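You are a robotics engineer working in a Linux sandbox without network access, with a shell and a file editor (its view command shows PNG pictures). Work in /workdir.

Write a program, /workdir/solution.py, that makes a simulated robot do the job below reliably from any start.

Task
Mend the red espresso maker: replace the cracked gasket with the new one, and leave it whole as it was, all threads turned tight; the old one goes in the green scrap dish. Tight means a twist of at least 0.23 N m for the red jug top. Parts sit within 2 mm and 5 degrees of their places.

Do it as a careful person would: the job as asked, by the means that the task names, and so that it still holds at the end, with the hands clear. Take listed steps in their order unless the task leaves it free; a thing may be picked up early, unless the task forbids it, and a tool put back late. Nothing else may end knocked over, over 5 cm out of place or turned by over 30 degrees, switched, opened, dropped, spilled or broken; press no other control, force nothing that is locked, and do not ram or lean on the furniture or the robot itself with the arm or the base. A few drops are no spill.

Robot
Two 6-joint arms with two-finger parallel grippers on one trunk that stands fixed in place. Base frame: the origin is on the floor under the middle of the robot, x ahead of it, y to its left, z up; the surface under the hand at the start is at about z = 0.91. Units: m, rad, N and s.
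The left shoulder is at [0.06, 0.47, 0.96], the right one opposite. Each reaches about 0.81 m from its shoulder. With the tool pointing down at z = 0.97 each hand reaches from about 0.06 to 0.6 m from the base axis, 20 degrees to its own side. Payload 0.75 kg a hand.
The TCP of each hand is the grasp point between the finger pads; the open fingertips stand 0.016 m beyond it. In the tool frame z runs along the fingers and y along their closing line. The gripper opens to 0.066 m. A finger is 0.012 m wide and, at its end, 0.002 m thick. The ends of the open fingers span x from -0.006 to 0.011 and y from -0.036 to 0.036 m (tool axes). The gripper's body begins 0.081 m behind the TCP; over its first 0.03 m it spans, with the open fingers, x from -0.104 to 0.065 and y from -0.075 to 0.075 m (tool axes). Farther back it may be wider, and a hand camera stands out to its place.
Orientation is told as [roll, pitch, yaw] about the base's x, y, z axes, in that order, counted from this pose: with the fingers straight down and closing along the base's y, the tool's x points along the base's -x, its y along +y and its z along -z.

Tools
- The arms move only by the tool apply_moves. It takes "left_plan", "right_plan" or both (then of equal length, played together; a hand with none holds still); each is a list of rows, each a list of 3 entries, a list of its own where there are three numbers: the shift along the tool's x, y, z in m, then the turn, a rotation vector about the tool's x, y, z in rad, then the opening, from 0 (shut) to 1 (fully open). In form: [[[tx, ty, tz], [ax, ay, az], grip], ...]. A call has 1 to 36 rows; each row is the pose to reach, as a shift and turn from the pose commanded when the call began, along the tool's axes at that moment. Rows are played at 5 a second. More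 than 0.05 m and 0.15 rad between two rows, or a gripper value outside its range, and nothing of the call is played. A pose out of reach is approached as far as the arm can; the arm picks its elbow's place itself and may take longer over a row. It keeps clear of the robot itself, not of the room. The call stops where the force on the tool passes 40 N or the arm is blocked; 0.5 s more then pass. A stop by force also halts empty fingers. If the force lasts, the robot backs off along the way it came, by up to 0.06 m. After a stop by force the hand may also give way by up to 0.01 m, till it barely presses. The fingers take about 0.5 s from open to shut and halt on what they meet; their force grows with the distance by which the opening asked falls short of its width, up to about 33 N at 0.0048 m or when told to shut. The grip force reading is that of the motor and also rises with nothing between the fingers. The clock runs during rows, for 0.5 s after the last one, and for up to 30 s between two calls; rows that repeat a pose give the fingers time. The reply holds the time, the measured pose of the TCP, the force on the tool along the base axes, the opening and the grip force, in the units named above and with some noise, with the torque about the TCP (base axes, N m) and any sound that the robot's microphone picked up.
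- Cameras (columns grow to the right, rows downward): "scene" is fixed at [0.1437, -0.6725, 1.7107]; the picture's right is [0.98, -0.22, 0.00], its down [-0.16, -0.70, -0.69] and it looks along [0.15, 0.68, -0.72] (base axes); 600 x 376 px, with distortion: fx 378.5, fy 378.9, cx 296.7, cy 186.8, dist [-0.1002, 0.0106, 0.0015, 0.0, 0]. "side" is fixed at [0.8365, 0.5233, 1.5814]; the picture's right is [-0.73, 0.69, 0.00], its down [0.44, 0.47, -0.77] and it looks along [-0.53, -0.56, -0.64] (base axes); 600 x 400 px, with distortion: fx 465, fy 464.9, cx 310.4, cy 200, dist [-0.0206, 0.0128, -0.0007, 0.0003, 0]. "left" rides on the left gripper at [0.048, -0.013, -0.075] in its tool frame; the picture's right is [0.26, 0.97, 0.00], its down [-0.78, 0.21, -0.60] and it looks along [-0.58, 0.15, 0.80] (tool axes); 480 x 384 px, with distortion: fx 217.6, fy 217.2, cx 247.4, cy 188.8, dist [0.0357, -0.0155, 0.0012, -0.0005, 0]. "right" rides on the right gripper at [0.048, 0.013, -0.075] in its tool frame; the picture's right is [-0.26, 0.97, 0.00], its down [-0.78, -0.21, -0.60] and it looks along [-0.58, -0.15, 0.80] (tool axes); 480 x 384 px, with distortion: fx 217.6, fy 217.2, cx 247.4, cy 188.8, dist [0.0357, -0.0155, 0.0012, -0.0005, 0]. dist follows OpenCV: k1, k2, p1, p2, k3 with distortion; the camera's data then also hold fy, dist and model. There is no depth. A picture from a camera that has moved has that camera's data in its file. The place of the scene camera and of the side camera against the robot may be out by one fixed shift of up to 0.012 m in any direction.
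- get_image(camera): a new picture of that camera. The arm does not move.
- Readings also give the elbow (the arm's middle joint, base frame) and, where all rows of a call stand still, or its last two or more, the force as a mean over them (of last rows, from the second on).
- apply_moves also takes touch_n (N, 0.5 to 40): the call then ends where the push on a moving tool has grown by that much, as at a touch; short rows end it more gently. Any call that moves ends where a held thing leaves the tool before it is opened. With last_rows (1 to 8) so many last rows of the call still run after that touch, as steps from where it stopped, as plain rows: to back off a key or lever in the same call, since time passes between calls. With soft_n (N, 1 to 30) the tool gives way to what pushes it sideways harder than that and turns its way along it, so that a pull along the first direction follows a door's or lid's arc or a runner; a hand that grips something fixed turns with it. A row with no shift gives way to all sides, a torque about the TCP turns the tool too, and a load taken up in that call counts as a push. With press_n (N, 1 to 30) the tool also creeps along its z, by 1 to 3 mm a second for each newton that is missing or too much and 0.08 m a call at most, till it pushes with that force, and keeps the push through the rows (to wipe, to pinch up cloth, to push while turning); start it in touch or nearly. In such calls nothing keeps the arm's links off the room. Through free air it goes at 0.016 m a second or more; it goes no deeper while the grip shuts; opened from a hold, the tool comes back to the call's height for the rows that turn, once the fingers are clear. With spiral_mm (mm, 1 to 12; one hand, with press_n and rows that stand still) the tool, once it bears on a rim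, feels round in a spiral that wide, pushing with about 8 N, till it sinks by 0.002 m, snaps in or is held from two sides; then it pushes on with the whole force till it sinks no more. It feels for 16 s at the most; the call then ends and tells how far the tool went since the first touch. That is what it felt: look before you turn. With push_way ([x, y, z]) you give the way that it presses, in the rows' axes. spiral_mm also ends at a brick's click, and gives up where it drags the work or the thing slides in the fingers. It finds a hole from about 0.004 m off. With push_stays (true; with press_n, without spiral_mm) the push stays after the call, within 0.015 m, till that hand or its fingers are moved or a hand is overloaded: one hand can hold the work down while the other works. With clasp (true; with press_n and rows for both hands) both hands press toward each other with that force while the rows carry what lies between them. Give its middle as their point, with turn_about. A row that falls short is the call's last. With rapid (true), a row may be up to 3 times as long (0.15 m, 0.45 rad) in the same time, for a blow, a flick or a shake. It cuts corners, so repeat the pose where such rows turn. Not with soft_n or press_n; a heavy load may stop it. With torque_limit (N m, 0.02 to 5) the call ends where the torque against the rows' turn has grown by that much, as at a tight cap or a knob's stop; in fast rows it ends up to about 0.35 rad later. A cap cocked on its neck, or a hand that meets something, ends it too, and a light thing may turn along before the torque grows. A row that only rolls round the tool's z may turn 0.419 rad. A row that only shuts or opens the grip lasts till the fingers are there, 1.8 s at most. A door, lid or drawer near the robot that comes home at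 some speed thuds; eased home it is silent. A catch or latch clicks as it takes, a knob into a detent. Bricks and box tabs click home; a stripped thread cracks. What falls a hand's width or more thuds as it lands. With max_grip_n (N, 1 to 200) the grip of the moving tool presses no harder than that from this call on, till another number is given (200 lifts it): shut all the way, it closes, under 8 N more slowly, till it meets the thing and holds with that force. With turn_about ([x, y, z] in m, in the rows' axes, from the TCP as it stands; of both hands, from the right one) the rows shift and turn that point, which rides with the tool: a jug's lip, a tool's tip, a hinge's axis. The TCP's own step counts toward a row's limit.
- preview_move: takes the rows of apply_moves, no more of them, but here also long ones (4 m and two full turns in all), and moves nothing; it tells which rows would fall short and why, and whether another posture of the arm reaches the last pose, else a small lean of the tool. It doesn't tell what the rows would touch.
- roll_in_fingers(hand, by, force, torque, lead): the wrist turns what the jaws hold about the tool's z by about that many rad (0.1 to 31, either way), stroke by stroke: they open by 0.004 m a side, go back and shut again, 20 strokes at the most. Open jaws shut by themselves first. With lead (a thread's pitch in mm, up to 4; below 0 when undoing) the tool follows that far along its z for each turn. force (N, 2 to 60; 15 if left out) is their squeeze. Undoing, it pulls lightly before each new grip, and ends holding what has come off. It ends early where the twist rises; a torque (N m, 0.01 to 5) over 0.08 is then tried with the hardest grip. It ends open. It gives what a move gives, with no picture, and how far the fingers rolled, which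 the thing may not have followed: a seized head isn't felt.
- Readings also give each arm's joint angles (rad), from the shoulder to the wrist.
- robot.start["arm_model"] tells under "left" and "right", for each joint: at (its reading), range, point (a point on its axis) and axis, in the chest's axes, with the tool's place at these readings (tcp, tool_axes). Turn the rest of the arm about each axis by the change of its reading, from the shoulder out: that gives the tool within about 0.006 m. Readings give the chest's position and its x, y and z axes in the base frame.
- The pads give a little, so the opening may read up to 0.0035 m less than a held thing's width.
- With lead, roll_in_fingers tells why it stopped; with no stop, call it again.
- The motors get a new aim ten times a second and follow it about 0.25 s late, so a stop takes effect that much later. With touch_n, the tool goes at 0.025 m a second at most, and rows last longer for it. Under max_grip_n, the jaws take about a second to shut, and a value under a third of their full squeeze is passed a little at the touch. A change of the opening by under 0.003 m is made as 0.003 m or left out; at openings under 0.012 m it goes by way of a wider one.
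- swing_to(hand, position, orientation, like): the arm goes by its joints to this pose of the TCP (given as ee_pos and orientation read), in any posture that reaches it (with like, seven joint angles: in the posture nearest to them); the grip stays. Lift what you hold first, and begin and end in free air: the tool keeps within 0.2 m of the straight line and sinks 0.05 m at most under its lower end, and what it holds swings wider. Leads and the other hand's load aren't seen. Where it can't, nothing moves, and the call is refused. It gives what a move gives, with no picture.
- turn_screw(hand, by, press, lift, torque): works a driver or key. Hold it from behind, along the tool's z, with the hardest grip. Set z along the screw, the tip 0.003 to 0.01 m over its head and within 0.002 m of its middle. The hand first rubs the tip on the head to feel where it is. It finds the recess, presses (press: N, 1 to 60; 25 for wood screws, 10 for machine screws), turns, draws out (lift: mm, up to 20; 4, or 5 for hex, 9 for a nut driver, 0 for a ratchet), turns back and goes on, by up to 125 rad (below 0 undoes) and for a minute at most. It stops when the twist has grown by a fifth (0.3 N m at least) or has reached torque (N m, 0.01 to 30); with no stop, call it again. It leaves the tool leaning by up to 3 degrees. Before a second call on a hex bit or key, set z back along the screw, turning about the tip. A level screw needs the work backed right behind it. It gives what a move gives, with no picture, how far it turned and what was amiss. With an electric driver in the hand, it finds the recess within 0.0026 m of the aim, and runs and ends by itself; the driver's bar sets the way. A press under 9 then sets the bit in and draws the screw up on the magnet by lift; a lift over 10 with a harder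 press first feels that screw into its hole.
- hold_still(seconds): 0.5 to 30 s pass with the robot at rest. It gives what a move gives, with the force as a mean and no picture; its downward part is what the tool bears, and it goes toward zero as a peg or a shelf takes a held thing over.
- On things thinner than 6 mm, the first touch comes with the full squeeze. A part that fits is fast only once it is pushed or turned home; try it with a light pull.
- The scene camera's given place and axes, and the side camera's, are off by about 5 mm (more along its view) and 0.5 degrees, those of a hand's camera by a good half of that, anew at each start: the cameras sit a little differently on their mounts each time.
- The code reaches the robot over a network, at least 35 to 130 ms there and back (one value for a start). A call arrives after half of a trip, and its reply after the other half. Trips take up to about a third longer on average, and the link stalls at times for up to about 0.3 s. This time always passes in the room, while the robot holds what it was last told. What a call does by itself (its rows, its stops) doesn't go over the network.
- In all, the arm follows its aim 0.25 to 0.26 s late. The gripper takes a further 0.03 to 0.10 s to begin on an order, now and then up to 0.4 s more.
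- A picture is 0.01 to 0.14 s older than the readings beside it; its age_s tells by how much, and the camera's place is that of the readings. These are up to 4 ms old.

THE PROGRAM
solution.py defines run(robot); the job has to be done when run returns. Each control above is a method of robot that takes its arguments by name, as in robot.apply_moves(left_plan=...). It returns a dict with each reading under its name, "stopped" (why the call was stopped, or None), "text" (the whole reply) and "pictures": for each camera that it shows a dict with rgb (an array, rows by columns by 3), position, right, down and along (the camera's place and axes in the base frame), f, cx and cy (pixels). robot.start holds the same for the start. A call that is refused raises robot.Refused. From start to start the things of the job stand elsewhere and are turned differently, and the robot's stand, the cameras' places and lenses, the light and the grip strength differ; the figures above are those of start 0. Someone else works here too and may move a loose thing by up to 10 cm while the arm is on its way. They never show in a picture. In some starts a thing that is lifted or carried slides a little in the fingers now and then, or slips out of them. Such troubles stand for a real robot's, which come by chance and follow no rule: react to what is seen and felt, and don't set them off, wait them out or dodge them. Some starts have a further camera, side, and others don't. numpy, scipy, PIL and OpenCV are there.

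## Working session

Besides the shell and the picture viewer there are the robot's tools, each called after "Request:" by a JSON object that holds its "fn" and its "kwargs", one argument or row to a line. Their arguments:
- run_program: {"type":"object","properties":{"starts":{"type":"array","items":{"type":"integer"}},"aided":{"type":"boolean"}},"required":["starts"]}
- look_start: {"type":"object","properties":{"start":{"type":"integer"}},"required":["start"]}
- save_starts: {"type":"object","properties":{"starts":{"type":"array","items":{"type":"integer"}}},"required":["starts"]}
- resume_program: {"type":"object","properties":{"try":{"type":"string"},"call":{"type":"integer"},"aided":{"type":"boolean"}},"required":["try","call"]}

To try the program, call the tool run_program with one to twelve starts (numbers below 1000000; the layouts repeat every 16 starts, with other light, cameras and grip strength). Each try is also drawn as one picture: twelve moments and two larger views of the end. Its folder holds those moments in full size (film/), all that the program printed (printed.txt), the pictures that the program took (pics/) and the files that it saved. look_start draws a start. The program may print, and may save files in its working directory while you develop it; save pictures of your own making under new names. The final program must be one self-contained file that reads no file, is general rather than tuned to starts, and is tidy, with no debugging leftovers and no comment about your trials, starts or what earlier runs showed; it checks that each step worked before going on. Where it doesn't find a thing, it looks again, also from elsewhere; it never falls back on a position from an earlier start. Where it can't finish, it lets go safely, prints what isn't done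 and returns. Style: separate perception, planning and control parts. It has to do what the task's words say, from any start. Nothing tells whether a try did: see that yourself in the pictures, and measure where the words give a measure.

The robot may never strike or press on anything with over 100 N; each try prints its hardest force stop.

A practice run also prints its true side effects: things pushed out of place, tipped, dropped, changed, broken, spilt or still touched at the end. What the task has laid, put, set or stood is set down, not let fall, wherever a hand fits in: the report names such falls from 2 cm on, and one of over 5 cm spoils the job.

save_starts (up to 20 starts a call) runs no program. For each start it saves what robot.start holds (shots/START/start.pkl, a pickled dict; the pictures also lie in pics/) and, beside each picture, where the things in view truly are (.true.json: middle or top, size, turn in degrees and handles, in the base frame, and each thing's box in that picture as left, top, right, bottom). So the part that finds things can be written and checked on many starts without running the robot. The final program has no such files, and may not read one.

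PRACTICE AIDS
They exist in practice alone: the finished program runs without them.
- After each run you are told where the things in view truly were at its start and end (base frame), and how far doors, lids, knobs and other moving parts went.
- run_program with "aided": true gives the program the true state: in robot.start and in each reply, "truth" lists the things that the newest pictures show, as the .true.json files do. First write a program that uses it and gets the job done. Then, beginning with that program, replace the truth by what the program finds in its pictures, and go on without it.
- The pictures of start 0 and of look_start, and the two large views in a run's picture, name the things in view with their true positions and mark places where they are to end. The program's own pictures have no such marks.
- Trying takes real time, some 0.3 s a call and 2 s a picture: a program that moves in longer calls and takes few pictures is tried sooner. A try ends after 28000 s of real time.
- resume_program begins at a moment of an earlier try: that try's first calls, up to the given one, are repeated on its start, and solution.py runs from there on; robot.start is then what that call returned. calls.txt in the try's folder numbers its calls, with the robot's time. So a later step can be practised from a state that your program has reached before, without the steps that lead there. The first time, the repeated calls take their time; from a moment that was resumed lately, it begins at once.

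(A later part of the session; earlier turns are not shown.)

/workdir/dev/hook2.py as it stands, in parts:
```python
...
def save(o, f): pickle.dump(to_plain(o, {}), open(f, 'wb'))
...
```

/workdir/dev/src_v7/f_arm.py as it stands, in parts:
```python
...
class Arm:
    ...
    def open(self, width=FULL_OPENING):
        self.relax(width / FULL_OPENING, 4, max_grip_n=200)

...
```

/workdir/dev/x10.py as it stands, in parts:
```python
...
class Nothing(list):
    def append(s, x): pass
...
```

Request:
{"fn": "run_program", "kwargs": {
  "starts": [107,109,110,111,112,113,114,115,116,117,118,119]
}}

```text
start 107: the program ran to its end; ended at 591 s after 387 calls; force stops 0; side effects: none; picture: runs/059_start107/film.png
truly, at the start (base frame, m): two-cup boiler middle [0.363, 0.39, 0.939], turned -139.0 degrees; new gasket middle [0.381, 0.019, 0.932], turned -79.0 degrees; red jug top middle [0.372, 0.398, 1.013], turned -139.0 degrees; scrap top [0.367, 0.252, 0.914], turned 97.0 degrees; green scrap dish middle [0.367, 0.252, 0.919], turned 97.0 degrees; kitchen scale tare button middle [0.614, 0.235, 0.929], slid to -0.0 (shut 0.0, open 0.002); pantry cupboard drawer middle [0.49, 0.335, 0.781], slid to 0.0 (shut 0.0, open 0.475); kitchen scale middle [0.7, 0.29, 0.919], turned -90.0 degrees; espresso cup middle [0.595, -0.22, 0.938], turned 150.0 degrees
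truly, at the end (base frame, m): two-cup boiler middle [0.361, 0.39, 0.939], turned -138.0 degrees; new gasket middle [0.362, 0.389, 0.971], turned -45.0 degrees; red jug top middle [0.37, 0.397, 1.013], turned -139.0 degrees; cracked gasket middle [0.367, 0.25, 0.916], turned -155.0 degrees; scrap top [0.367, 0.252, 0.914], turned 97.0 degrees; green scrap dish middle [0.367, 0.252, 0.919], turned 97.0 degrees; pantry cupboard drawer middle [0.49, 0.335, 0.781], slid to 0.0 (shut 0.0, open 0.475)
truly, parts that move: kitchen scale tare button slides from 0 (shut) to 2 (open) mm: -0 at the start, -0 to -0 on the way, -0 at the end; pantry cupboard drawer slides from 0 (shut) to 475 (open) mm: 0 at the start, 0 to 0 on the way, 0 at the end; top cutlery unit drawer slides from 0 (shut) to 475 (open) mm: 0 at the start, 0 to 0 on the way, 0 at the end; second cutlery unit drawer slides from 0 (shut) to 475 (open) mm: 0 at the start, 0 to 0 on the way, 0 at the end
The jug is turned with 0.55 N m, to -2 degrees from where it was.

start 109: the program ran to its end; ended at 598 s after 387 calls; force stops 0; side effects: none; picture: runs/059_start109/film.png
truly, at the start (base frame, m): two-cup boiler middle [0.325, 0.117, 0.939], turned -118.0 degrees; new gasket middle [0.476, -0.109, 0.932], turned -122.0 degrees; red jug top middle [0.331, 0.127, 1.013], turned -118.0 degrees; scrap top [0.462, 0.241, 0.914], turned 180.0 degrees; green scrap dish middle [0.462, 0.241, 0.919], turned 180.0 degrees; kitchen scale tare button middle [0.614, 0.135, 0.929], slid to -0.0 (shut 0.0, open 0.002); espresso cup middle [0.595, -0.32, 0.938], turned 150.0 degrees; pantry cupboard drawer middle [0.49, 0.235, 0.781], slid to 0.0 (shut 0.0, open 0.475); spares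 box middle [0.476, -0.109, 0.92], turned -122.0 degrees
truly, at the end (base frame, m): two-cup boiler middle [0.331, 0.123, 0.939], turned -128.0 degrees; new gasket middle [0.331, 0.123, 0.971], turned -120.0 degrees; red jug top middle [0.339, 0.132, 1.013], turned -129.0 degrees; cracked gasket middle [0.461, 0.24, 0.916], turned -94.0 degrees; scrap top [0.462, 0.241, 0.914], turned 180.0 degrees; green scrap dish middle [0.462, 0.241, 0.919], turned 180.0 degrees; espresso cup middle [0.595, -0.32, 0.938], turned 150.0 degrees
truly, parts that move: kitchen scale tare button slides from 0 (shut) to 2 (open) mm: -0 at the start, -0 to -0 on the way, -0 at the end; pantry cupboard drawer slides from 0 (shut) to 475 (open) mm: 0 at the start, 0 to 0 on the way, 0 at the end; top cutlery unit drawer slides from 0 (shut) to 475 (open) mm: 0 at the start, 0 to 0 on the way, 0 at the end; second cutlery unit drawer slides from 0 (shut) to 475 (open) mm: 0 at the start, 0 to 0 on the way, 0 at the end
The jug is turned with 0.61 N m, to 0 degrees from where it was.

start 110: the program ran to its end; ended at 1545 s after 986 calls; force stops 0; side effects: none; picture: runs/059_start110/film.png
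truly, at the start (base frame, m): two-cup boiler middle [0.406, 0.102, 0.939], turned -99.0 degrees; new gasket middle [0.387, -0.057, 0.932], turned -70.0 degrees; red jug top middle [0.408, 0.113, 1.013], turned -99.0 degrees; scrap top [0.509, 0.399, 0.914], turned -81.0 degrees; green scrap dish middle [0.509, 0.399, 0.919], turned -81.0 degrees; kitchen scale tare button middle [0.614, 0.185, 0.929], slid to -0.0 (shut 0.0, open 0.002); pantry cupboard drawer middle [0.49, 0.285, 0.781], slid to 0.0 (shut 0.0, open 0.475); spares box middle [0.387, -0.057, 0.92], turned -70.0 degrees; espresso cup middle [0.595, -0.27, 0.938], turned 150.0 degrees; kitchen scale middle [0.7, 0.24, 0.919], turned -90.0 degrees
truly, at the end (base frame, m): two-cup boiler middle [0.405, 0.104, 0.939], turned -101.0 degrees; new gasket middle [0.406, 0.103, 0.971], turned -17.0 degrees; red jug top middle [0.408, 0.115, 1.013], turned -101.0 degrees; cracked gasket middle [0.507, 0.399, 0.916], turned -127.0 degrees; scrap top [0.509, 0.399, 0.914], turned -81.0 degrees; green scrap dish middle [0.509, 0.399, 0.919], turned -81.0 degrees; espresso cup middle [0.595, -0.27, 0.938], turned 150.0 degrees
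truly, parts that move: kitchen scale tare button slides from 0 (shut) to 2 (open) mm: -0 at the start, -0 to -0 on the way, -0 at the end; pantry cupboard drawer slides from 0 (shut) to 475 (open) mm: 0 at the start, 0 to 0 on the way, 0 at the end; top cutlery unit drawer slides from 0 (shut) to 475 (open) mm: 0 at the start, 0 to 0 on the way, 0 at the end; second cutlery unit drawer slides from 0 (shut) to 475 (open) mm: 0 at the start, 0 to 0 on the way, 0 at the end
The jug is turned with 0.48 N m, to -7 degrees from where it was.
It does not feel sealed, so the pot is opened again.
The jug is turned with 0.07 N m, to -18 degrees from where it was.
It does not feel sealed, so the pot is opened again.
Setback: the jug has moved.
The jug is turned with 0.64 N m, to 2 degrees from where it was.

start 111: the program ran to its end; ended at 1976 s after 1298 calls; force stops 0; side effects: none; picture: runs/059_start111/film.png
truly, at the start (base frame, m): two-cup boiler middle [0.383, 0.142, 0.939], turned -132.0 degrees; new gasket middle [0.464, -0.054, 0.932], turned -108.0 degrees; red jug top middle [0.391, 0.15, 1.013], turned -132.0 degrees; scrap top [0.451, 0.284, 0.914], turned -103.0 degrees; green scrap dish middle [0.451, 0.284, 0.919], turned -103.0 degrees; espresso cup middle [0.595, -0.32, 0.938], turned 150.0 degrees; pantry cupboard drawer middle [0.49, 0.235, 0.781], slid to 0.0 (shut 0.0, open 0.475); kitchen scale tare button middle [0.614, 0.135, 0.929], slid to -0.0 (shut 0.0, open 0.002)
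truly, at the end (base frame, m): two-cup boiler middle [0.383, 0.143, 0.939], turned -127.0 degrees; new gasket middle [0.383, 0.143, 0.971], turned -70.0 degrees; red jug top middle [0.391, 0.151, 1.013], turned -131.0 degrees; cracked gasket middle [0.451, 0.285, 0.916], turned -109.0 degrees; scrap top [0.451, 0.284, 0.914], turned -103.0 degrees; green scrap dish middle [0.451, 0.284, 0.919], turned -103.0 degrees; espresso cup middle [0.595, -0.32, 0.938], turned 150.0 degrees
truly, parts that move: pantry cupboard drawer slides from 0 (shut) to 475 (open) mm: 0 at the start, 0 to 0 on the way, 0 at the end; kitchen scale tare button slides from 0 (shut) to 2 (open) mm: -0 at the start, -0 to -0 on the way, -0 at the end; top cutlery unit drawer slides from 0 (shut) to 475 (open) mm: 0 at the start, 0 to 0 on the way, 0 at the end; second cutlery unit drawer slides from 0 (shut) to 475 (open) mm: 0 at the start, 0 to 0 on the way, 0 at the end
The jug is turned with 0.09 N m, to -21 degrees from where it was.
It does not feel sealed, so the pot is opened again.
The jug is turned with 0.51 N m, to -1 degrees from where it was.
It does not feel sealed, so the pot is opened again.
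The jug is turned with 0.60 N m, to -6 degrees from where it was.
It does not feel sealed, so the pot is opened again.
Setback: the jug does not come off.
Setback: the jug has moved.
The jug is turned with 0.61 N m, to 0 degrees from where it was.

start 112: the program ran to its end; ended at 1027 s after 639 calls; force stops 0; side effects: none; picture: runs/059_start112/film.png
truly, at the start (base frame, m): two-cup boiler middle [0.379, 0.115, 0.939], turned -136.0 degrees; new gasket middle [0.442, -0.023, 0.932], turned -96.0 degrees; red jug top middle [0.387, 0.123, 1.013], turned -136.0 degrees; scrap top [0.485, 0.299, 0.914], turned 148.0 degrees; green scrap dish middle [0.485, 0.299, 0.919], turned 148.0 degrees; spares box middle [0.442, -0.023, 0.92], turned -96.0 degrees
truly, at the end (base frame, m): two-cup boiler middle [0.378, 0.116, 0.939], turned -133.0 degrees; new gasket middle [0.378, 0.115, 0.971], turned 5.0 degrees; red jug top middle [0.386, 0.124, 1.013], turned -135.0 degrees; cracked gasket middle [0.484, 0.297, 0.916], turned -120.0 degrees; scrap top [0.485, 0.299, 0.914], turned 148.0 degrees; green scrap dish middle [0.485, 0.299, 0.919], turned 148.0 degrees
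truly, parts that move: kitchen scale tare button slides from 0 (shut) to 2 (open) mm: -0 at the start, -0 to -0 on the way, -0 at the end; top cutlery unit drawer slides from 0 (shut) to 475 (open) mm: 0 at the start, 0 to 0 on the way, 0 at the end; pantry cupboard drawer slides from 0 (shut) to 475 (open) mm: 0 at the start, 0 to 0 on the way, 0 at the end; second cutlery unit drawer slides from 0 (shut) to 475 (open) mm: 0 at the start, 0 to 0 on the way, 0 at the end
Setback: the jug is not where it was.
Setback: the plate has moved.
The jug is turned with 0.50 N m, to -2 degrees from where it was.
It does not feel sealed, so the pot is opened again.
The jug is turned with 0.50 N m, to -0 degrees from where it was.

start 113: the program ran to its end; ended at 1065 s after 666 calls; force stops 0; side effects: none; picture: runs/059_start113/film.png
truly, at the start (base frame, m): two-cup boiler middle [0.381, 0.118, 0.939], turned -35.0 degrees; new gasket middle [0.332, -0.042, 0.932], turned -103.0 degrees; red jug top middle [0.372, 0.125, 1.013], turned -35.0 degrees; scrap top [0.441, 0.405, 0.914], turned -58.0 degrees; green scrap dish middle [0.441, 0.405, 0.919], turned -58.0 degrees; spares box middle [0.332, -0.042, 0.92], turned -103.0 degrees; kitchen scale tare button middle [0.614, 0.185, 0.929], slid to -0.0 (shut 0.0, open 0.002); espresso cup middle [0.595, -0.27, 0.938], turned 150.0 degrees; pantry cupboard drawer middle [0.49, 0.285, 0.781], slid to 0.0 (shut 0.0, open 0.475)
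truly, at the end (base frame, m): two-cup boiler middle [0.381, 0.119, 0.939], turned -38.0 degrees; new gasket middle [0.382, 0.12, 0.971], turned -35.0 degrees; red jug top middle [0.372, 0.127, 1.013], turned -37.0 degrees; cracked gasket middle [0.44, 0.404, 0.916], turned -62.0 degrees; scrap top [0.441, 0.405, 0.914], turned -58.0 degrees; green scrap dish middle [0.441, 0.405, 0.919], turned -58.0 degrees; espresso cup middle [0.595, -0.27, 0.938], turned 150.0 degrees
truly, parts that move: kitchen scale tare button slides from 0 (shut) to 2 (open) mm: -0 at the start, -0 to -0 on the way, -0 at the end; pantry cupboard drawer slides from 0 (shut) to 475 (open) mm: 0 at the start, 0 to 0 on the way, 0 at the end; top cutlery unit drawer slides from 0 (shut) to 475 (open) mm: 0 at the start, 0 to 0 on the way, 0 at the end; second cutlery unit drawer slides from 0 (shut) to 475 (open) mm: 0 at the start, 0 to 0 on the way, 0 at the end
Setback: the jug is not where it was.
Setback: the plate has moved.
Setback: the plate has moved.
Setback: the jug has moved.
The jug is turned with 0.06 N m, to 0 degrees from where it was.
It does not feel sealed, so the pot is opened again.
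The jug is turned with 0.53 N m, to 4 degrees from where it was.

start 114: the program ran to its end; ended at 820 s after 559 calls; force stops 0; side effects: none; picture: runs/059_start114/film.png
truly, at the start (base frame, m): two-cup boiler middle [0.358, 0.191, 0.939], turned -116.0 degrees; new gasket middle [0.386, -0.037, 0.932], turned -52.0 degrees; red jug top middle [0.363, 0.201, 1.013], turned -116.0 degrees; scrap top [0.364, 0.348, 0.914], turned -105.0 degrees; green scrap dish middle [0.364, 0.348, 0.919], turned -105.0 degrees; espresso cup middle [0.595, -0.27, 0.938], turned 150.0 degrees
truly, at the end (base frame, m): two-cup boiler middle [0.348, 0.2, 0.939], turned -121.0 degrees; new gasket middle [0.348, 0.199, 0.971], turned -42.0 degrees; red jug top middle [0.354, 0.209, 1.013], turned -120.0 degrees; cracked gasket middle [0.364, 0.346, 0.916], turned -112.0 degrees; scrap top [0.364, 0.348, 0.914], turned -105.0 degrees; green scrap dish middle [0.364, 0.348, 0.919], turned -105.0 degrees; espresso cup middle [0.595, -0.27, 0.938], turned 150.0 degrees
truly, parts that move: pantry cupboard drawer slides from 0 (shut) to 475 (open) mm: 0 at the start, 0 to 0 on the way, 0 at the end; kitchen scale tare button slides from 0 (shut) to 2 (open) mm: -0 at the start, -0 to -0 on the way, -0 at the end; top cutlery unit drawer slides from 0 (shut) to 475 (open) mm: 0 at the start, 0 to 0 on the way, 0 at the end; second cutlery unit drawer slides from 0 (shut) to 475 (open) mm: 0 at the start, 0 to 0 on the way, 0 at the end
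The jug is turned with 0.55 N m, to 1 degrees from where it was.
It does not feel sealed, so the pot is opened again.
The jug is turned with 0.59 N m, to 2 degrees from where it was.

start 115: the program ran to its end; ended at 2142 s after 1456 calls; force stops 0; side effects: none; picture: runs/059_start115/film.png
truly, at the start (base frame, m): two-cup boiler middle [0.451, 0.159, 0.939], turned -105.0 degrees; new gasket middle [0.334, 0.035, 0.932], turned -101.0 degrees; red jug top middle [0.454, 0.17, 1.013], turned -105.0 degrees; scrap top [0.463, 0.33, 0.914], turned 15.0 degrees; green scrap dish middle [0.463, 0.33, 0.919], turned 15.0 degrees; spares box middle [0.334, 0.035, 0.92], turned -101.0 degrees; kitchen scale tare button middle [0.614, 0.235, 0.929], slid to -0.0 (shut 0.0, open 0.002); pantry cupboard drawer middle [0.49, 0.335, 0.781], slid to 0.0 (shut 0.0, open 0.475); saucer middle [0.65, 0.1, 0.918], turned -90.0 degrees; espresso cup middle [0.595, -0.22, 0.938], turned 150.0 degrees; kitchen scale middle [0.7, 0.29, 0.919], turned -90.0 degrees
truly, at the end (base frame, m): two-cup boiler middle [0.45, 0.159, 0.939], turned -104.0 degrees; new gasket middle [0.45, 0.159, 0.971], turned -70.0 degrees; red jug top middle [0.453, 0.17, 1.013], turned -106.0 degrees; cracked gasket middle [0.462, 0.33, 0.916], turned -86.0 degrees; scrap top [0.463, 0.33, 0.914], turned 15.0 degrees; green scrap dish middle [0.463, 0.33, 0.919], turned 15.0 degrees
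truly, parts that move: kitchen scale tare button slides from 0 (shut) to 2 (open) mm: -0 at the start, -0 to -0 on the way, -0 at the end; pantry cupboard drawer slides from 0 (shut) to 475 (open) mm: 0 at the start, 0 to 0 on the way, 0 at the end; top cutlery unit drawer slides from 0 (shut) to 475 (open) mm: 0 at the start, 0 to 0 on the way, 0 at the end; second cutlery unit drawer slides from 0 (shut) to 475 (open) mm: 0 at the start, 0 to 0 on the way, 0 at the end
The jug is turned with 0.08 N m, to -19 degrees from where it was.
It does not feel sealed, so the pot is opened again.
The jug is turned with 0.64 N m, to -2 degrees from where it was.
It does not feel sealed, so the pot is opened again.
The jug is turned with 0.08 N m, to -19 degrees from where it was.
It does not feel sealed, so the pot is opened again.
The jug is turned with 0.59 N m, to -1 degrees from where it was.
It does not feel sealed, so the pot is opened again.
Setback: the jug is not where it was.
The jug is turned with 0.64 N m, to -2 degrees from where it was.

start 116: the program ran to its end; ended at 666 s after 448 calls; force stops 0; side effects: none; picture: runs/059_start116/film.png
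truly, at the start (base frame, m): two-cup boiler middle [0.355, 0.215, 0.939], turned -54.0 degrees; new gasket middle [0.316, -0.045, 0.932], turned -87.0 degrees; red jug top middle [0.348, 0.224, 1.013], turned -54.0 degrees; scrap top [0.393, 0.355, 0.914], turned -74.0 degrees; green scrap dish middle [0.393, 0.355, 0.919], turned -74.0 degrees; espresso cup middle [0.595, -0.27, 0.938], turned 150.0 degrees; pantry cupboard drawer middle [0.49, 0.285, 0.781], slid to 0.0 (shut 0.0, open 0.475); kitchen scale tare button middle [0.614, 0.185, 0.929], slid to -0.0 (shut 0.0, open 0.002)
truly, at the end (base frame, m): two-cup boiler middle [0.355, 0.215, 0.939], turned -54.0 degrees; new gasket middle [0.356, 0.216, 0.971], turned -3.0 degrees; red jug top middle [0.349, 0.225, 1.013], turned -56.0 degrees; cracked gasket middle [0.394, 0.355, 0.916], turned -123.0 degrees; scrap top [0.393, 0.355, 0.914], turned -74.0 degrees; green scrap dish middle [0.393, 0.355, 0.919], turned -74.0 degrees; espresso cup middle [0.595, -0.27, 0.938], turned 150.0 degrees
truly, parts that move: pantry cupboard drawer slides from 0 (shut) to 475 (open) mm: 0 at the start, 0 to 0 on the way, 0 at the end; kitchen scale tare button slides from 0 (shut) to 2 (open) mm: -0 at the start, -0 to -0 on the way, -0 at the end; top cutlery unit drawer slides from 0 (shut) to 475 (open) mm: 0 at the start, 0 to 0 on the way, 0 at the end; second cutlery unit drawer slides from 0 (shut) to 475 (open) mm: 0 at the start, 0 to 0 on the way, 0 at the end
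The jug is turned with 0.61 N m, to -2 degrees from where it was.

start 117: the program ran to its end; ended at 1761 s after 1147 calls; force stops 0; side effects: none; picture: runs/059_start117/film.png
truly, at the start (base frame, m): two-cup boiler middle [0.356, 0.046, 0.939], turned -94.0 degrees; new gasket middle [0.435, -0.077, 0.932], turned -87.0 degrees; red jug top middle [0.357, 0.058, 1.013], turned -94.0 degrees; scrap top [0.461, 0.187, 0.914], turned -12.0 degrees; green scrap dish middle [0.461, 0.187, 0.919], turned -12.0 degrees; spares box middle [0.435, -0.077, 0.92], turned -87.0 degrees; kitchen scale tare button middle [0.614, 0.135, 0.929], slid to -0.0 (shut 0.0, open 0.002); pantry cupboard drawer middle [0.49, 0.235, 0.781], slid to 0.0 (shut 0.0, open 0.475); saucer middle [0.63, -0.14, 0.918], turned -90.0 degrees; top cutlery unit drawer middle [0.49, -0.198, 0.78], slid to 0.0 (shut 0.0, open 0.475)
truly, at the end (base frame, m): two-cup boiler middle [0.357, 0.047, 0.939], turned -96.0 degrees; new gasket middle [0.357, 0.047, 0.971], turned -28.0 degrees; red jug top middle [0.358, 0.058, 1.013], turned -95.0 degrees; cracked gasket middle [0.463, 0.186, 0.916], turned -135.0 degrees; scrap top [0.461, 0.187, 0.914], turned -12.0 degrees; green scrap dish middle [0.461, 0.187, 0.919], turned -12.0 degrees; espresso cup middle [0.595, -0.32, 0.938], turned 150.0 degrees
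truly, parts that move: kitchen scale tare button slides from 0 (shut) to 2 (open) mm: -0 at the start, -0 to -0 on the way, -0 at the end; pantry cupboard drawer slides from 0 (shut) to 475 (open) mm: 0 at the start, 0 to 0 on the way, 0 at the end; top cutlery unit drawer slides from 0 (shut) to 475 (open) mm: 0 at the start, 0 to 0 on the way, 0 at the end; second cutlery unit drawer slides from 0 (shut) to 475 (open) mm: 0 at the start, 0 to 0 on the way, 0 at the end
The jug is turned with 0.10 N m, to -20 degrees from where it was.
It does not feel sealed, so the pot is opened again.
The jug is turned with 0.55 N m, to -2 degrees from where it was.
It does not feel sealed, so the pot is opened again.
The jug is turned with 0.58 N m, to -5 degrees from where it was.
It does not feel sealed, so the pot is opened again.
The jug is turned with 0.61 N m, to 1 degrees from where it was.
Setback: the jug is not where it was.

start 118: the program ran to its end; ended at 653 s after 436 calls; force stops 0; side effects: none; picture: runs/059_start118/film.png
truly, at the start (base frame, m): two-cup boiler middle [0.346, 0.201, 0.939], turned -146.0 degrees; new gasket middle [0.325, 0.072, 0.932], turned -80.0 degrees; red jug top middle [0.355, 0.207, 1.013], turned -146.0 degrees; scrap top [0.339, 0.379, 0.914], turned 178.0 degrees; green scrap dish middle [0.339, 0.379, 0.919], turned 178.0 degrees; spares box middle [0.325, 0.072, 0.92], turned -80.0 degrees; kitchen scale tare button middle [0.614, 0.285, 0.929], slid to -0.0 (shut 0.0, open 0.002); pantry cupboard drawer middle [0.49, 0.385, 0.781], slid to 0.0 (shut 0.0, open 0.475)
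truly, at the end (base frame, m): two-cup boiler middle [0.344, 0.202, 0.939], turned -145.0 degrees; new gasket middle [0.344, 0.202, 0.971], turned -36.0 degrees; red jug top middle [0.354, 0.208, 1.013], turned -147.0 degrees; cracked gasket middle [0.339, 0.377, 0.916], turned -149.0 degrees; scrap top [0.339, 0.379, 0.914], turned 178.0 degrees; green scrap dish middle [0.339, 0.379, 0.919], turned 178.0 degrees; pantry cupboard drawer middle [0.49, 0.385, 0.781], slid to 0.0 (shut 0.0, open 0.475); spares box middle [0.327, 0.072, 0.92], turned -80.0 degrees; kitchen scale tare button middle [0.614, 0.285, 0.929], slid to -0.0 (shut 0.0, open 0.002)
truly, parts that move: kitchen scale tare button slides from 0 (shut) to 2 (open) mm: -0 at the start, -0 to -0 on the way, -0 at the end; pantry cupboard drawer slides from 0 (shut) to 475 (open) mm: 0 at the start, 0 to 0 on the way, 0 at the end; top cutlery unit drawer slides from 0 (shut) to 475 (open) mm: 0 at the start, 0 to 0 on the way, 0 at the end; second cutlery unit drawer slides from 0 (shut) to 475 (open) mm: 0 at the start, 0 to 0 on the way, 0 at the end
Setback: the jug has moved.
The jug is turned with 0.54 N m, to -1 degrees from where it was.

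start 119: the program ran to its end; ended at 954 s after 631 calls; force stops 0; side effects: none; picture: runs/059_start119/film.png
truly, at the start (base frame, m): two-cup boiler middle [0.421, 0.177, 0.939], turned -100.0 degrees; new gasket middle [0.447, -0.022, 0.932], turned -92.0 degrees; red jug top middle [0.423, 0.188, 1.013], turned -100.0 degrees; scrap top [0.556, 0.311, 0.914], turned -101.0 degrees; green scrap dish middle [0.556, 0.311, 0.919], turned -101.0 degrees; spares box middle [0.447, -0.022, 0.92], turned -92.0 degrees; espresso cup middle [0.645, -0.32, 0.938], turned 150.0 degrees; pantry cupboard drawer middle [0.54, 0.235, 0.781], slid to 0.0 (shut 0.0, open 0.475); kitchen scale tare button middle [0.664, 0.135, 0.929], slid to -0.0 (shut 0.0, open 0.002)
truly, at the end (base frame, m): two-cup boiler middle [0.421, 0.178, 0.939], turned -102.0 degrees; new gasket middle [0.421, 0.178, 0.971], turned -16.0 degrees; red jug top middle [0.423, 0.189, 1.013], turned -101.0 degrees; cracked gasket middle [0.559, 0.31, 0.916], turned -161.0 degrees; scrap top [0.556, 0.311, 0.914], turned -101.0 degrees; green scrap dish middle [0.556, 0.311, 0.919], turned -101.0 degrees
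truly, parts that move: pantry cupboard drawer slides from 0 (shut) to 475 (open) mm: 0 at the start, 0 to 0 on the way, 0 at the end; kitchen scale tare button slides from 0 (shut) to 2 (open) mm: -0 at the start, -0 to -0 on the way, -0 at the end; top cutlery unit drawer slides from 0 (shut) to 475 (open) mm: 0 at the start, 0 to 0 on the way, 0 at the end
The jug is turned with 0.40 N m, to -12 degrees from where it was.
It does not feel sealed, so the pot is opened again.
The jug is turned with 0.55 N m, to 2 degrees from where it was.
```

```bash
cd /workdir; ls runs/059_start112 runs/059_start112/film | head -40; ls runs/059_start112/pics | wc -l; cat dev/pm.py; python3 - <<'EOF'
from PIL import Image, ImageDraw
S=[107,109,110,111,112,113,114,115,116,117,118,119]
for part,(lo,hi) in enumerate(((0,6),(6,12))):
    M=Image.new('RGB',(1920,800))
    for k,s in enumerate(S[lo:hi]):
        im=Image.open(f'runs/059_start{s}/film.png').crop((0,600,640,1000)); ImageDraw.Draw(im).text((5,5),str(s),fill='white')
        M.paste(im,(k%3*640,k//3*400))
    M.save(f'pics/end{part}.png')
EOF
```

```text
runs/059_start112:
calls.txt
film
film.png
pics
printed.txt
solution.py

runs/059_start112/film:
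00_0s.png
01_45s.png
02_82s.png
03_125s.png
04_187s.png
05_260s.png
06_325s.png
07_449s.png
08_620s.png
09_768s.png
10_904s.png
11_1027s.png
234
import sys,glob,cv2,numpy as np,json
run,lo,hi=sys.argv[1],int(sys.argv[2]),int(sys.argv[3]); cols=int(sys.argv[4]) if len(sys.argv)>4 else 4
fs=[f for f in sorted(glob.glob('/workdir/runs/%s/pics/*.png'%run),key=lambda f:int(f.split('/')[-1].split('_')[0])) if lo<=int(f.split('/')[-1].split('_')[0])<=hi]
ims=[]
for f in fs:
    im=cv2.resize(cv2.imread(f),(480,384)); im=(255*(im/255.)**0.75).astype(np.uint8); j=json.load(open(f[:-3]+'json'))
    cv2.putText(im,f.split('/')[-1][:-4]+' '+str(np.round(j.get('position',[0]),3)),(4,14),0,0.5,(0,255,255),1); ims.append(im)
M=np.zeros((384*((len(ims)+cols-1)//cols),480*cols,3),np.uint8)
for k,i in enumerate(ims): M[k//cols*384:k//cols*384+384,k%cols*480:k%cols*480+480]=i
cv2.imwrite('/workdir/pics/m.png',M); print(len(ims))
```

View /workdir/pics/end0.png

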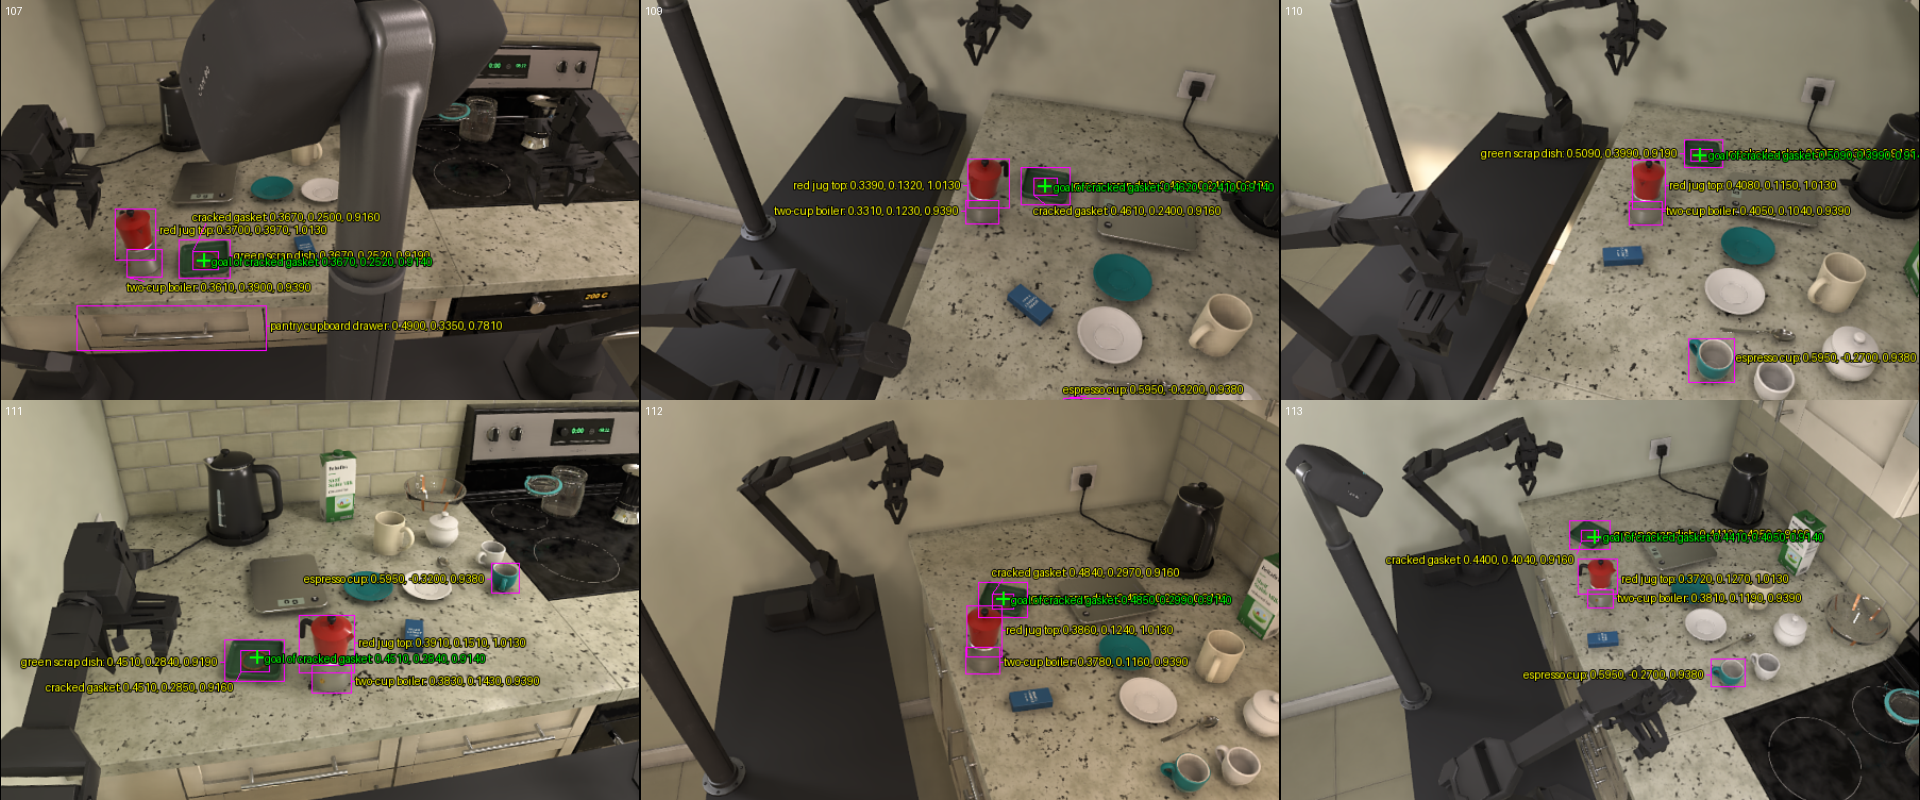

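View /workdir/pics/end1.png

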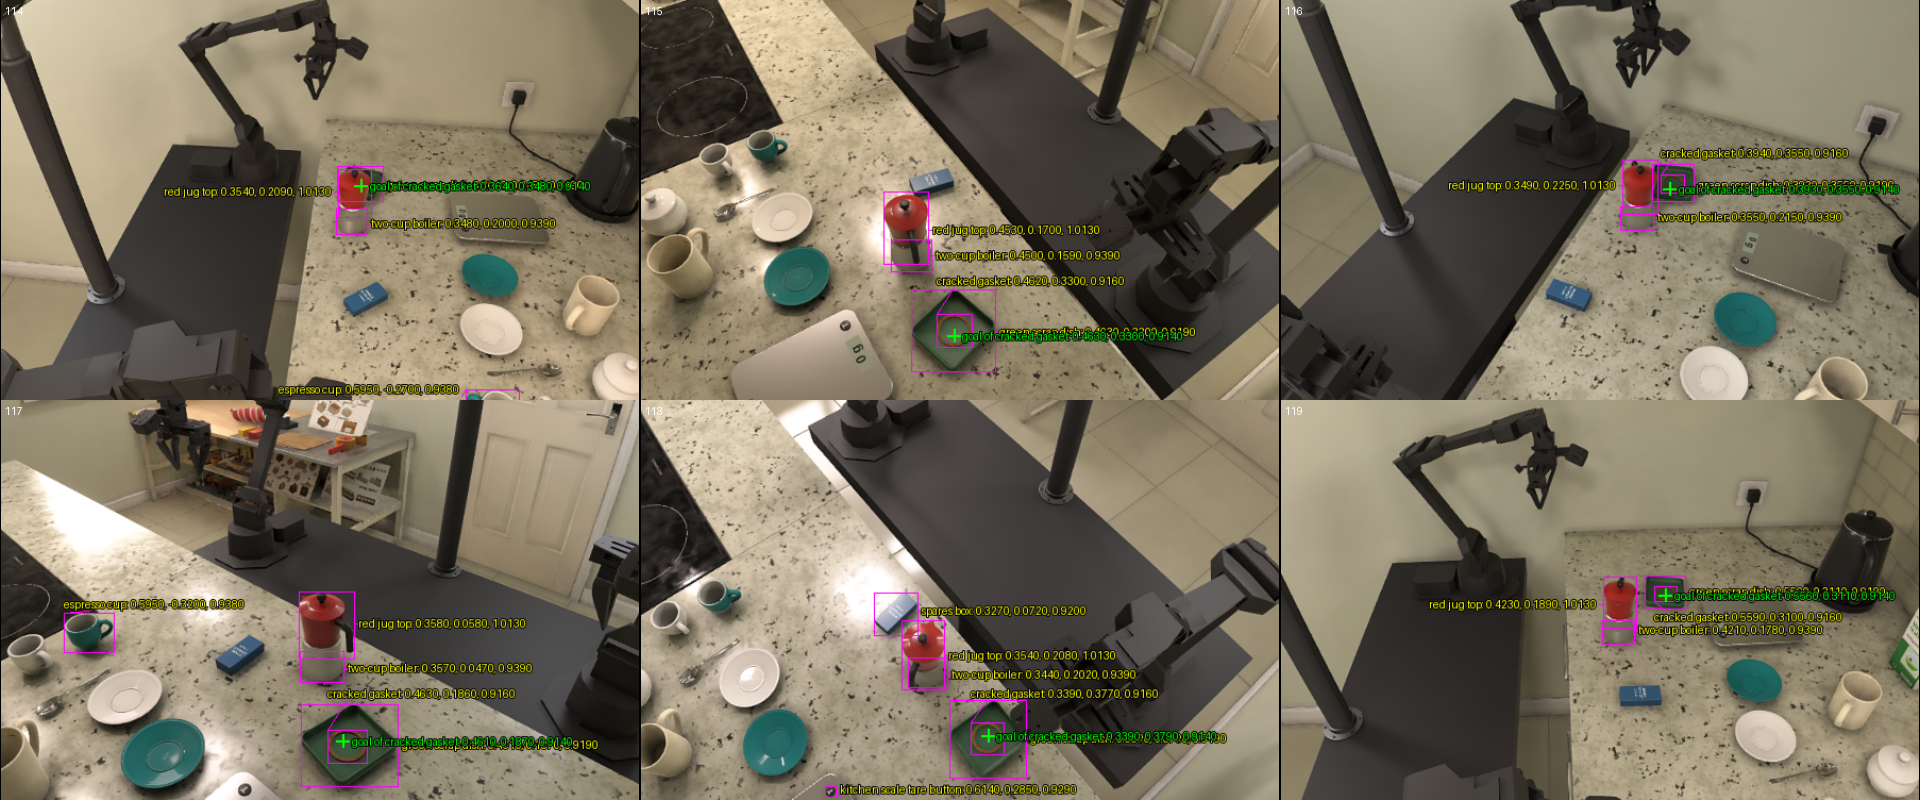

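```bash
cd /workdir; head -30 runs/059_start112/calls.txt | cut -c1-220; for s in 107 109 110 111 112 113 114 115 116 117 118 119; do echo == $s; grep -i -E "stop|left the|thud|sound|click|crack" runs/059_start$s/calls.txt | cut -c1-200 | head; done; cat runs/059_start112/printed.txt
```

```text
1 1.5 s swing_to
2 1.6 s get_image
3 4.6 s swing_to
4 4.7 s get_image
5 7.5 s swing_to
6 7.7 s get_image
7 10.5 s swing_to
8 10.7 s get_image
9 13.0 s swing_to
10 13.1 s get_image
11 16.1 s swing_to
12 16.3 s get_image
13 21.9 s swing_to
14 22.1 s get_image
15 25.0 s swing_to
16 26.2 s swing_to
17 26.4 s get_image
18 34.5 s swing_to
19 34.6 s get_image
20 37.0 s apply_moves
21 37.9 s apply_moves
22 38.0 s get_image
23 39.6 s apply_moves
24 41.3 s apply_moves
25 41.4 s get_image
26 43.6 s apply_moves
27 45.3 s apply_moves
28 45.4 s get_image
29 48.1 s apply_moves
30 49.8 s apply_moves
== 107
== 109
== 110
== 111
== 112
== 113
== 114
== 115
== 116
== 117
== 118
== 119
Setback: the jug is not where it was.
Setback: the plate has moved.
The jug is turned with 0.50 N m, to -2 degrees from where it was.
It does not feel sealed, so the pot is opened again.
The jug is turned with 0.50 N m, to -0 degrees from where it was.
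```

```bash
cd /workdir; cat > dev/pm2.py <<'EOF'
import sys,glob,cv2,numpy as np
run,lo,hi,out=sys.argv[1],int(sys.argv[2]),int(sys.argv[3]),sys.argv[4]; cols=8
fs=[f for f in sorted(glob.glob('/workdir/runs/%s/pics/*.png'%run),key=lambda f:int(f.split('/')[-1].split('_')[0])) if lo<=int(f.split('/')[-1].split('_')[0])<=hi and ('left' in f or 'right' in f)]
ims=[]
for f in fs:
    im=cv2.resize(cv2.imread(f),(240,192),interpolation=cv2.INTER_AREA); im=(255*(im/255.)**0.75).astype(np.uint8)
    cv2.putText(im,f.split('/')[-1][:-4],(4,14),0,0.5,(0,255,255),1); ims.append(im)
M=np.zeros((192*((len(ims)+cols-1)//cols),240*cols,3),np.uint8)
for k,i in enumerate(ims): M[k//cols*192:k//cols*192+192,k%cols*240:k%cols*240+240]=i
cv2.imwrite('/workdir/pics/%s.png'%out,M); print(len(ims))
EOF
ls runs/059_start112/pics | grep png | tr '\n' ' ' | cut -c1-900; echo; for s in 113 115 117; do ls runs/059_start$s/pics | grep -c png; done
python3 dev/pm2.py 059_start112 8 55 a; python3 dev/pm2.py 059_start113 8 55 b
```

```text
000_left.png 000_right.png 000_scene.png 000_side.png 002_left.png 004_left.png 007_left.png 009_right.png 012_right.png 014_right.png 017_left.png 020_left.png 023_right.png 026_right.png 030_right.png 034_right.png 042_left.png 046_left.png 074_left.png 077_left.png 090_left.png 093_left.png 100_right.png 102_right.png 111_left.png 114_left.png 116_left.png 119_left.png 126_left.png 135_left.png 140_left.png 145_left.png 154_left.png 157_left.png 161_left.png 168_left.png 177_left.png 182_left.png 186_left.png 193_left.png 196_left.png 201_left.png 204_left.png 207_left.png 210_left.png 218_left.png 222_left.png 228_left.png 232_left.png 251_left.png 275_left.png 277_left.png 281_left.png 284_left.png 291_left.png 295_left.png 308_left.png 313_left.png 318_left.png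 321_left.png 332_left.png 335_left.png 347_left.png 351_left.png 354_left.png 358_left.png 362_left.png 367_left.png 369_r

127
232
197
11
13
```

View /workdir/pics/a.png

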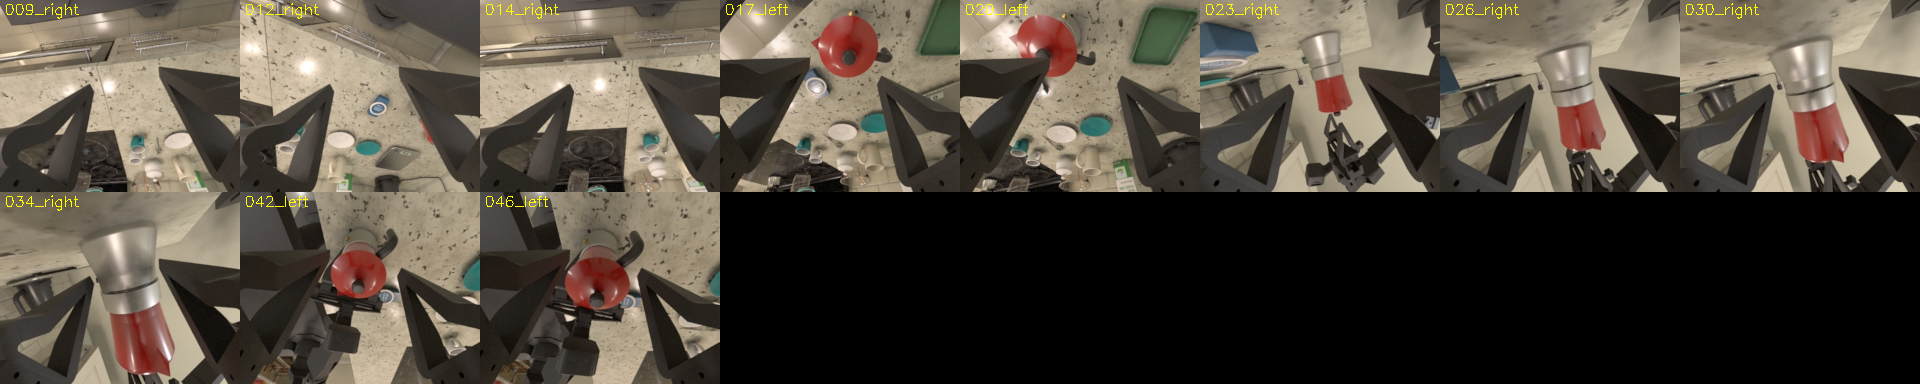

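```bash
cd /workdir; python3 dev/pm2.py 059_start112 88 235 a; python3 dev/pm2.py 059_start113 100 260 b; sed -n 100,135p runs/059_start112/calls.txt | tr '\n' ';'
```

```text
29
29
100 168.1 s apply_moves;101 176.0 s apply_moves;102 178.4 s apply_moves;103 178.6 s get_image;104 180.2 s apply_moves;105 181.8 s apply_moves;106 183.5 s apply_moves;107 185.2 s apply_moves;108 186.6 s apply_moves;109 188.1 s apply_moves;110 189.5 s apply_moves;111 189.7 s get_image;112 191.5 s swing_to;113 193.2 s swing_to;114 194.5 s swing_to;115 195.9 s apply_moves;116 196.1 s get_image;117 197.8 s apply_moves;118 198.7 s apply_moves;119 200.3 s apply_moves;120 200.5 s get_image;121 202.6 s apply_moves;122 204.2 s apply_moves;123 205.9 s apply_moves;124 208.4 s apply_moves;125 210.8 s apply_moves;126 212.3 s apply_moves;127 213.3 s apply_moves;128 213.5 s get_image;129 215.6 s swing_to;130 216.8 s swing_to;131 217.0 s get_image;132 218.7 s apply_moves;133 219.5 s apply_moves;134 219.7 s get_image;135 221.8 s apply_moves;
```

View /workdir/pics/a.png

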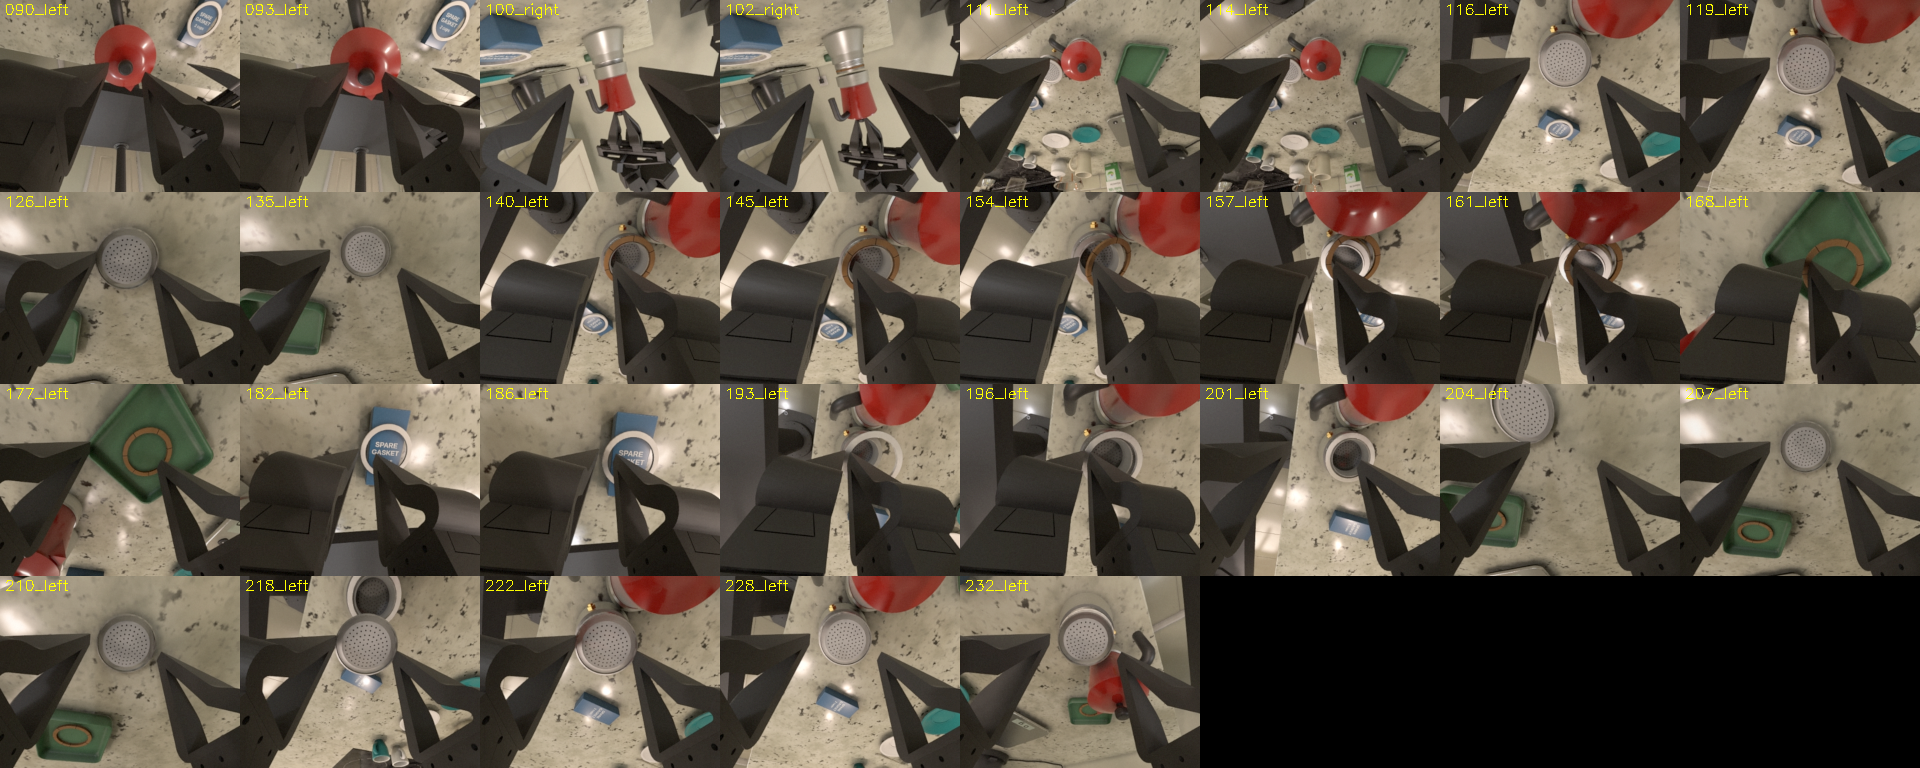

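View /workdir/pics/b.png

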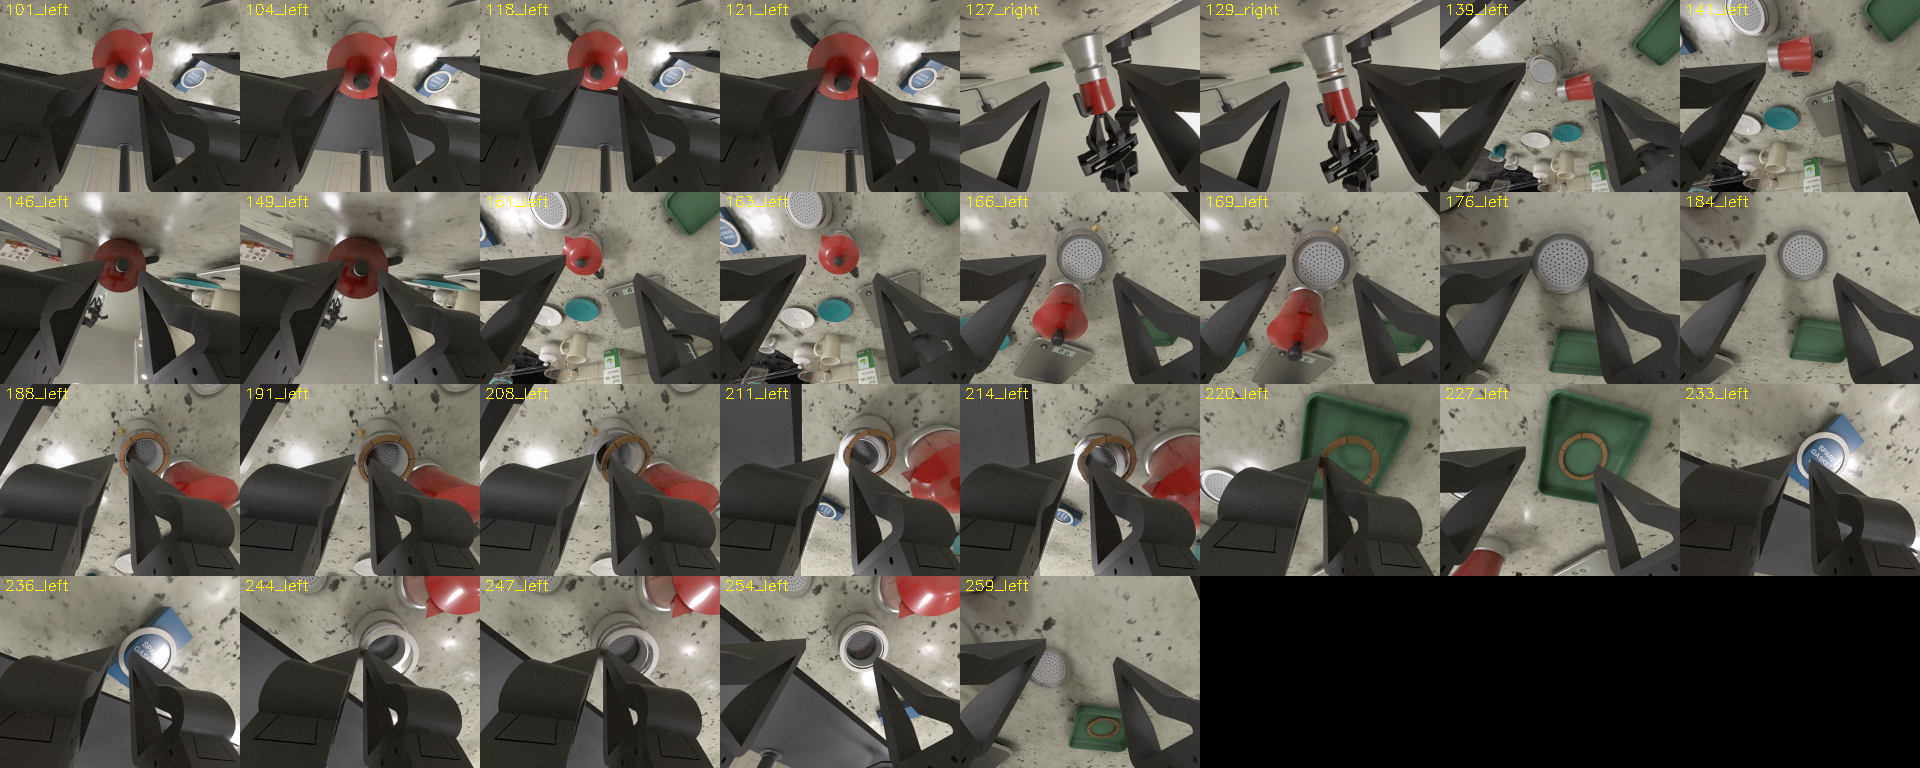

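```bash
cd /workdir; for s in 115 117; do ls runs/059_start$s/pics | grep png | tail -1; ls runs/059_start$s/pics | grep png | sort -n | tail -1; done; python3 dev/pm2.py 059_start115 1215 1600 a; python3 dev/pm2.py 059_start117 1090 1400 b
```

```text
990_right.png
1526_left.png
998_right.png
1213_left.png
44
20
```

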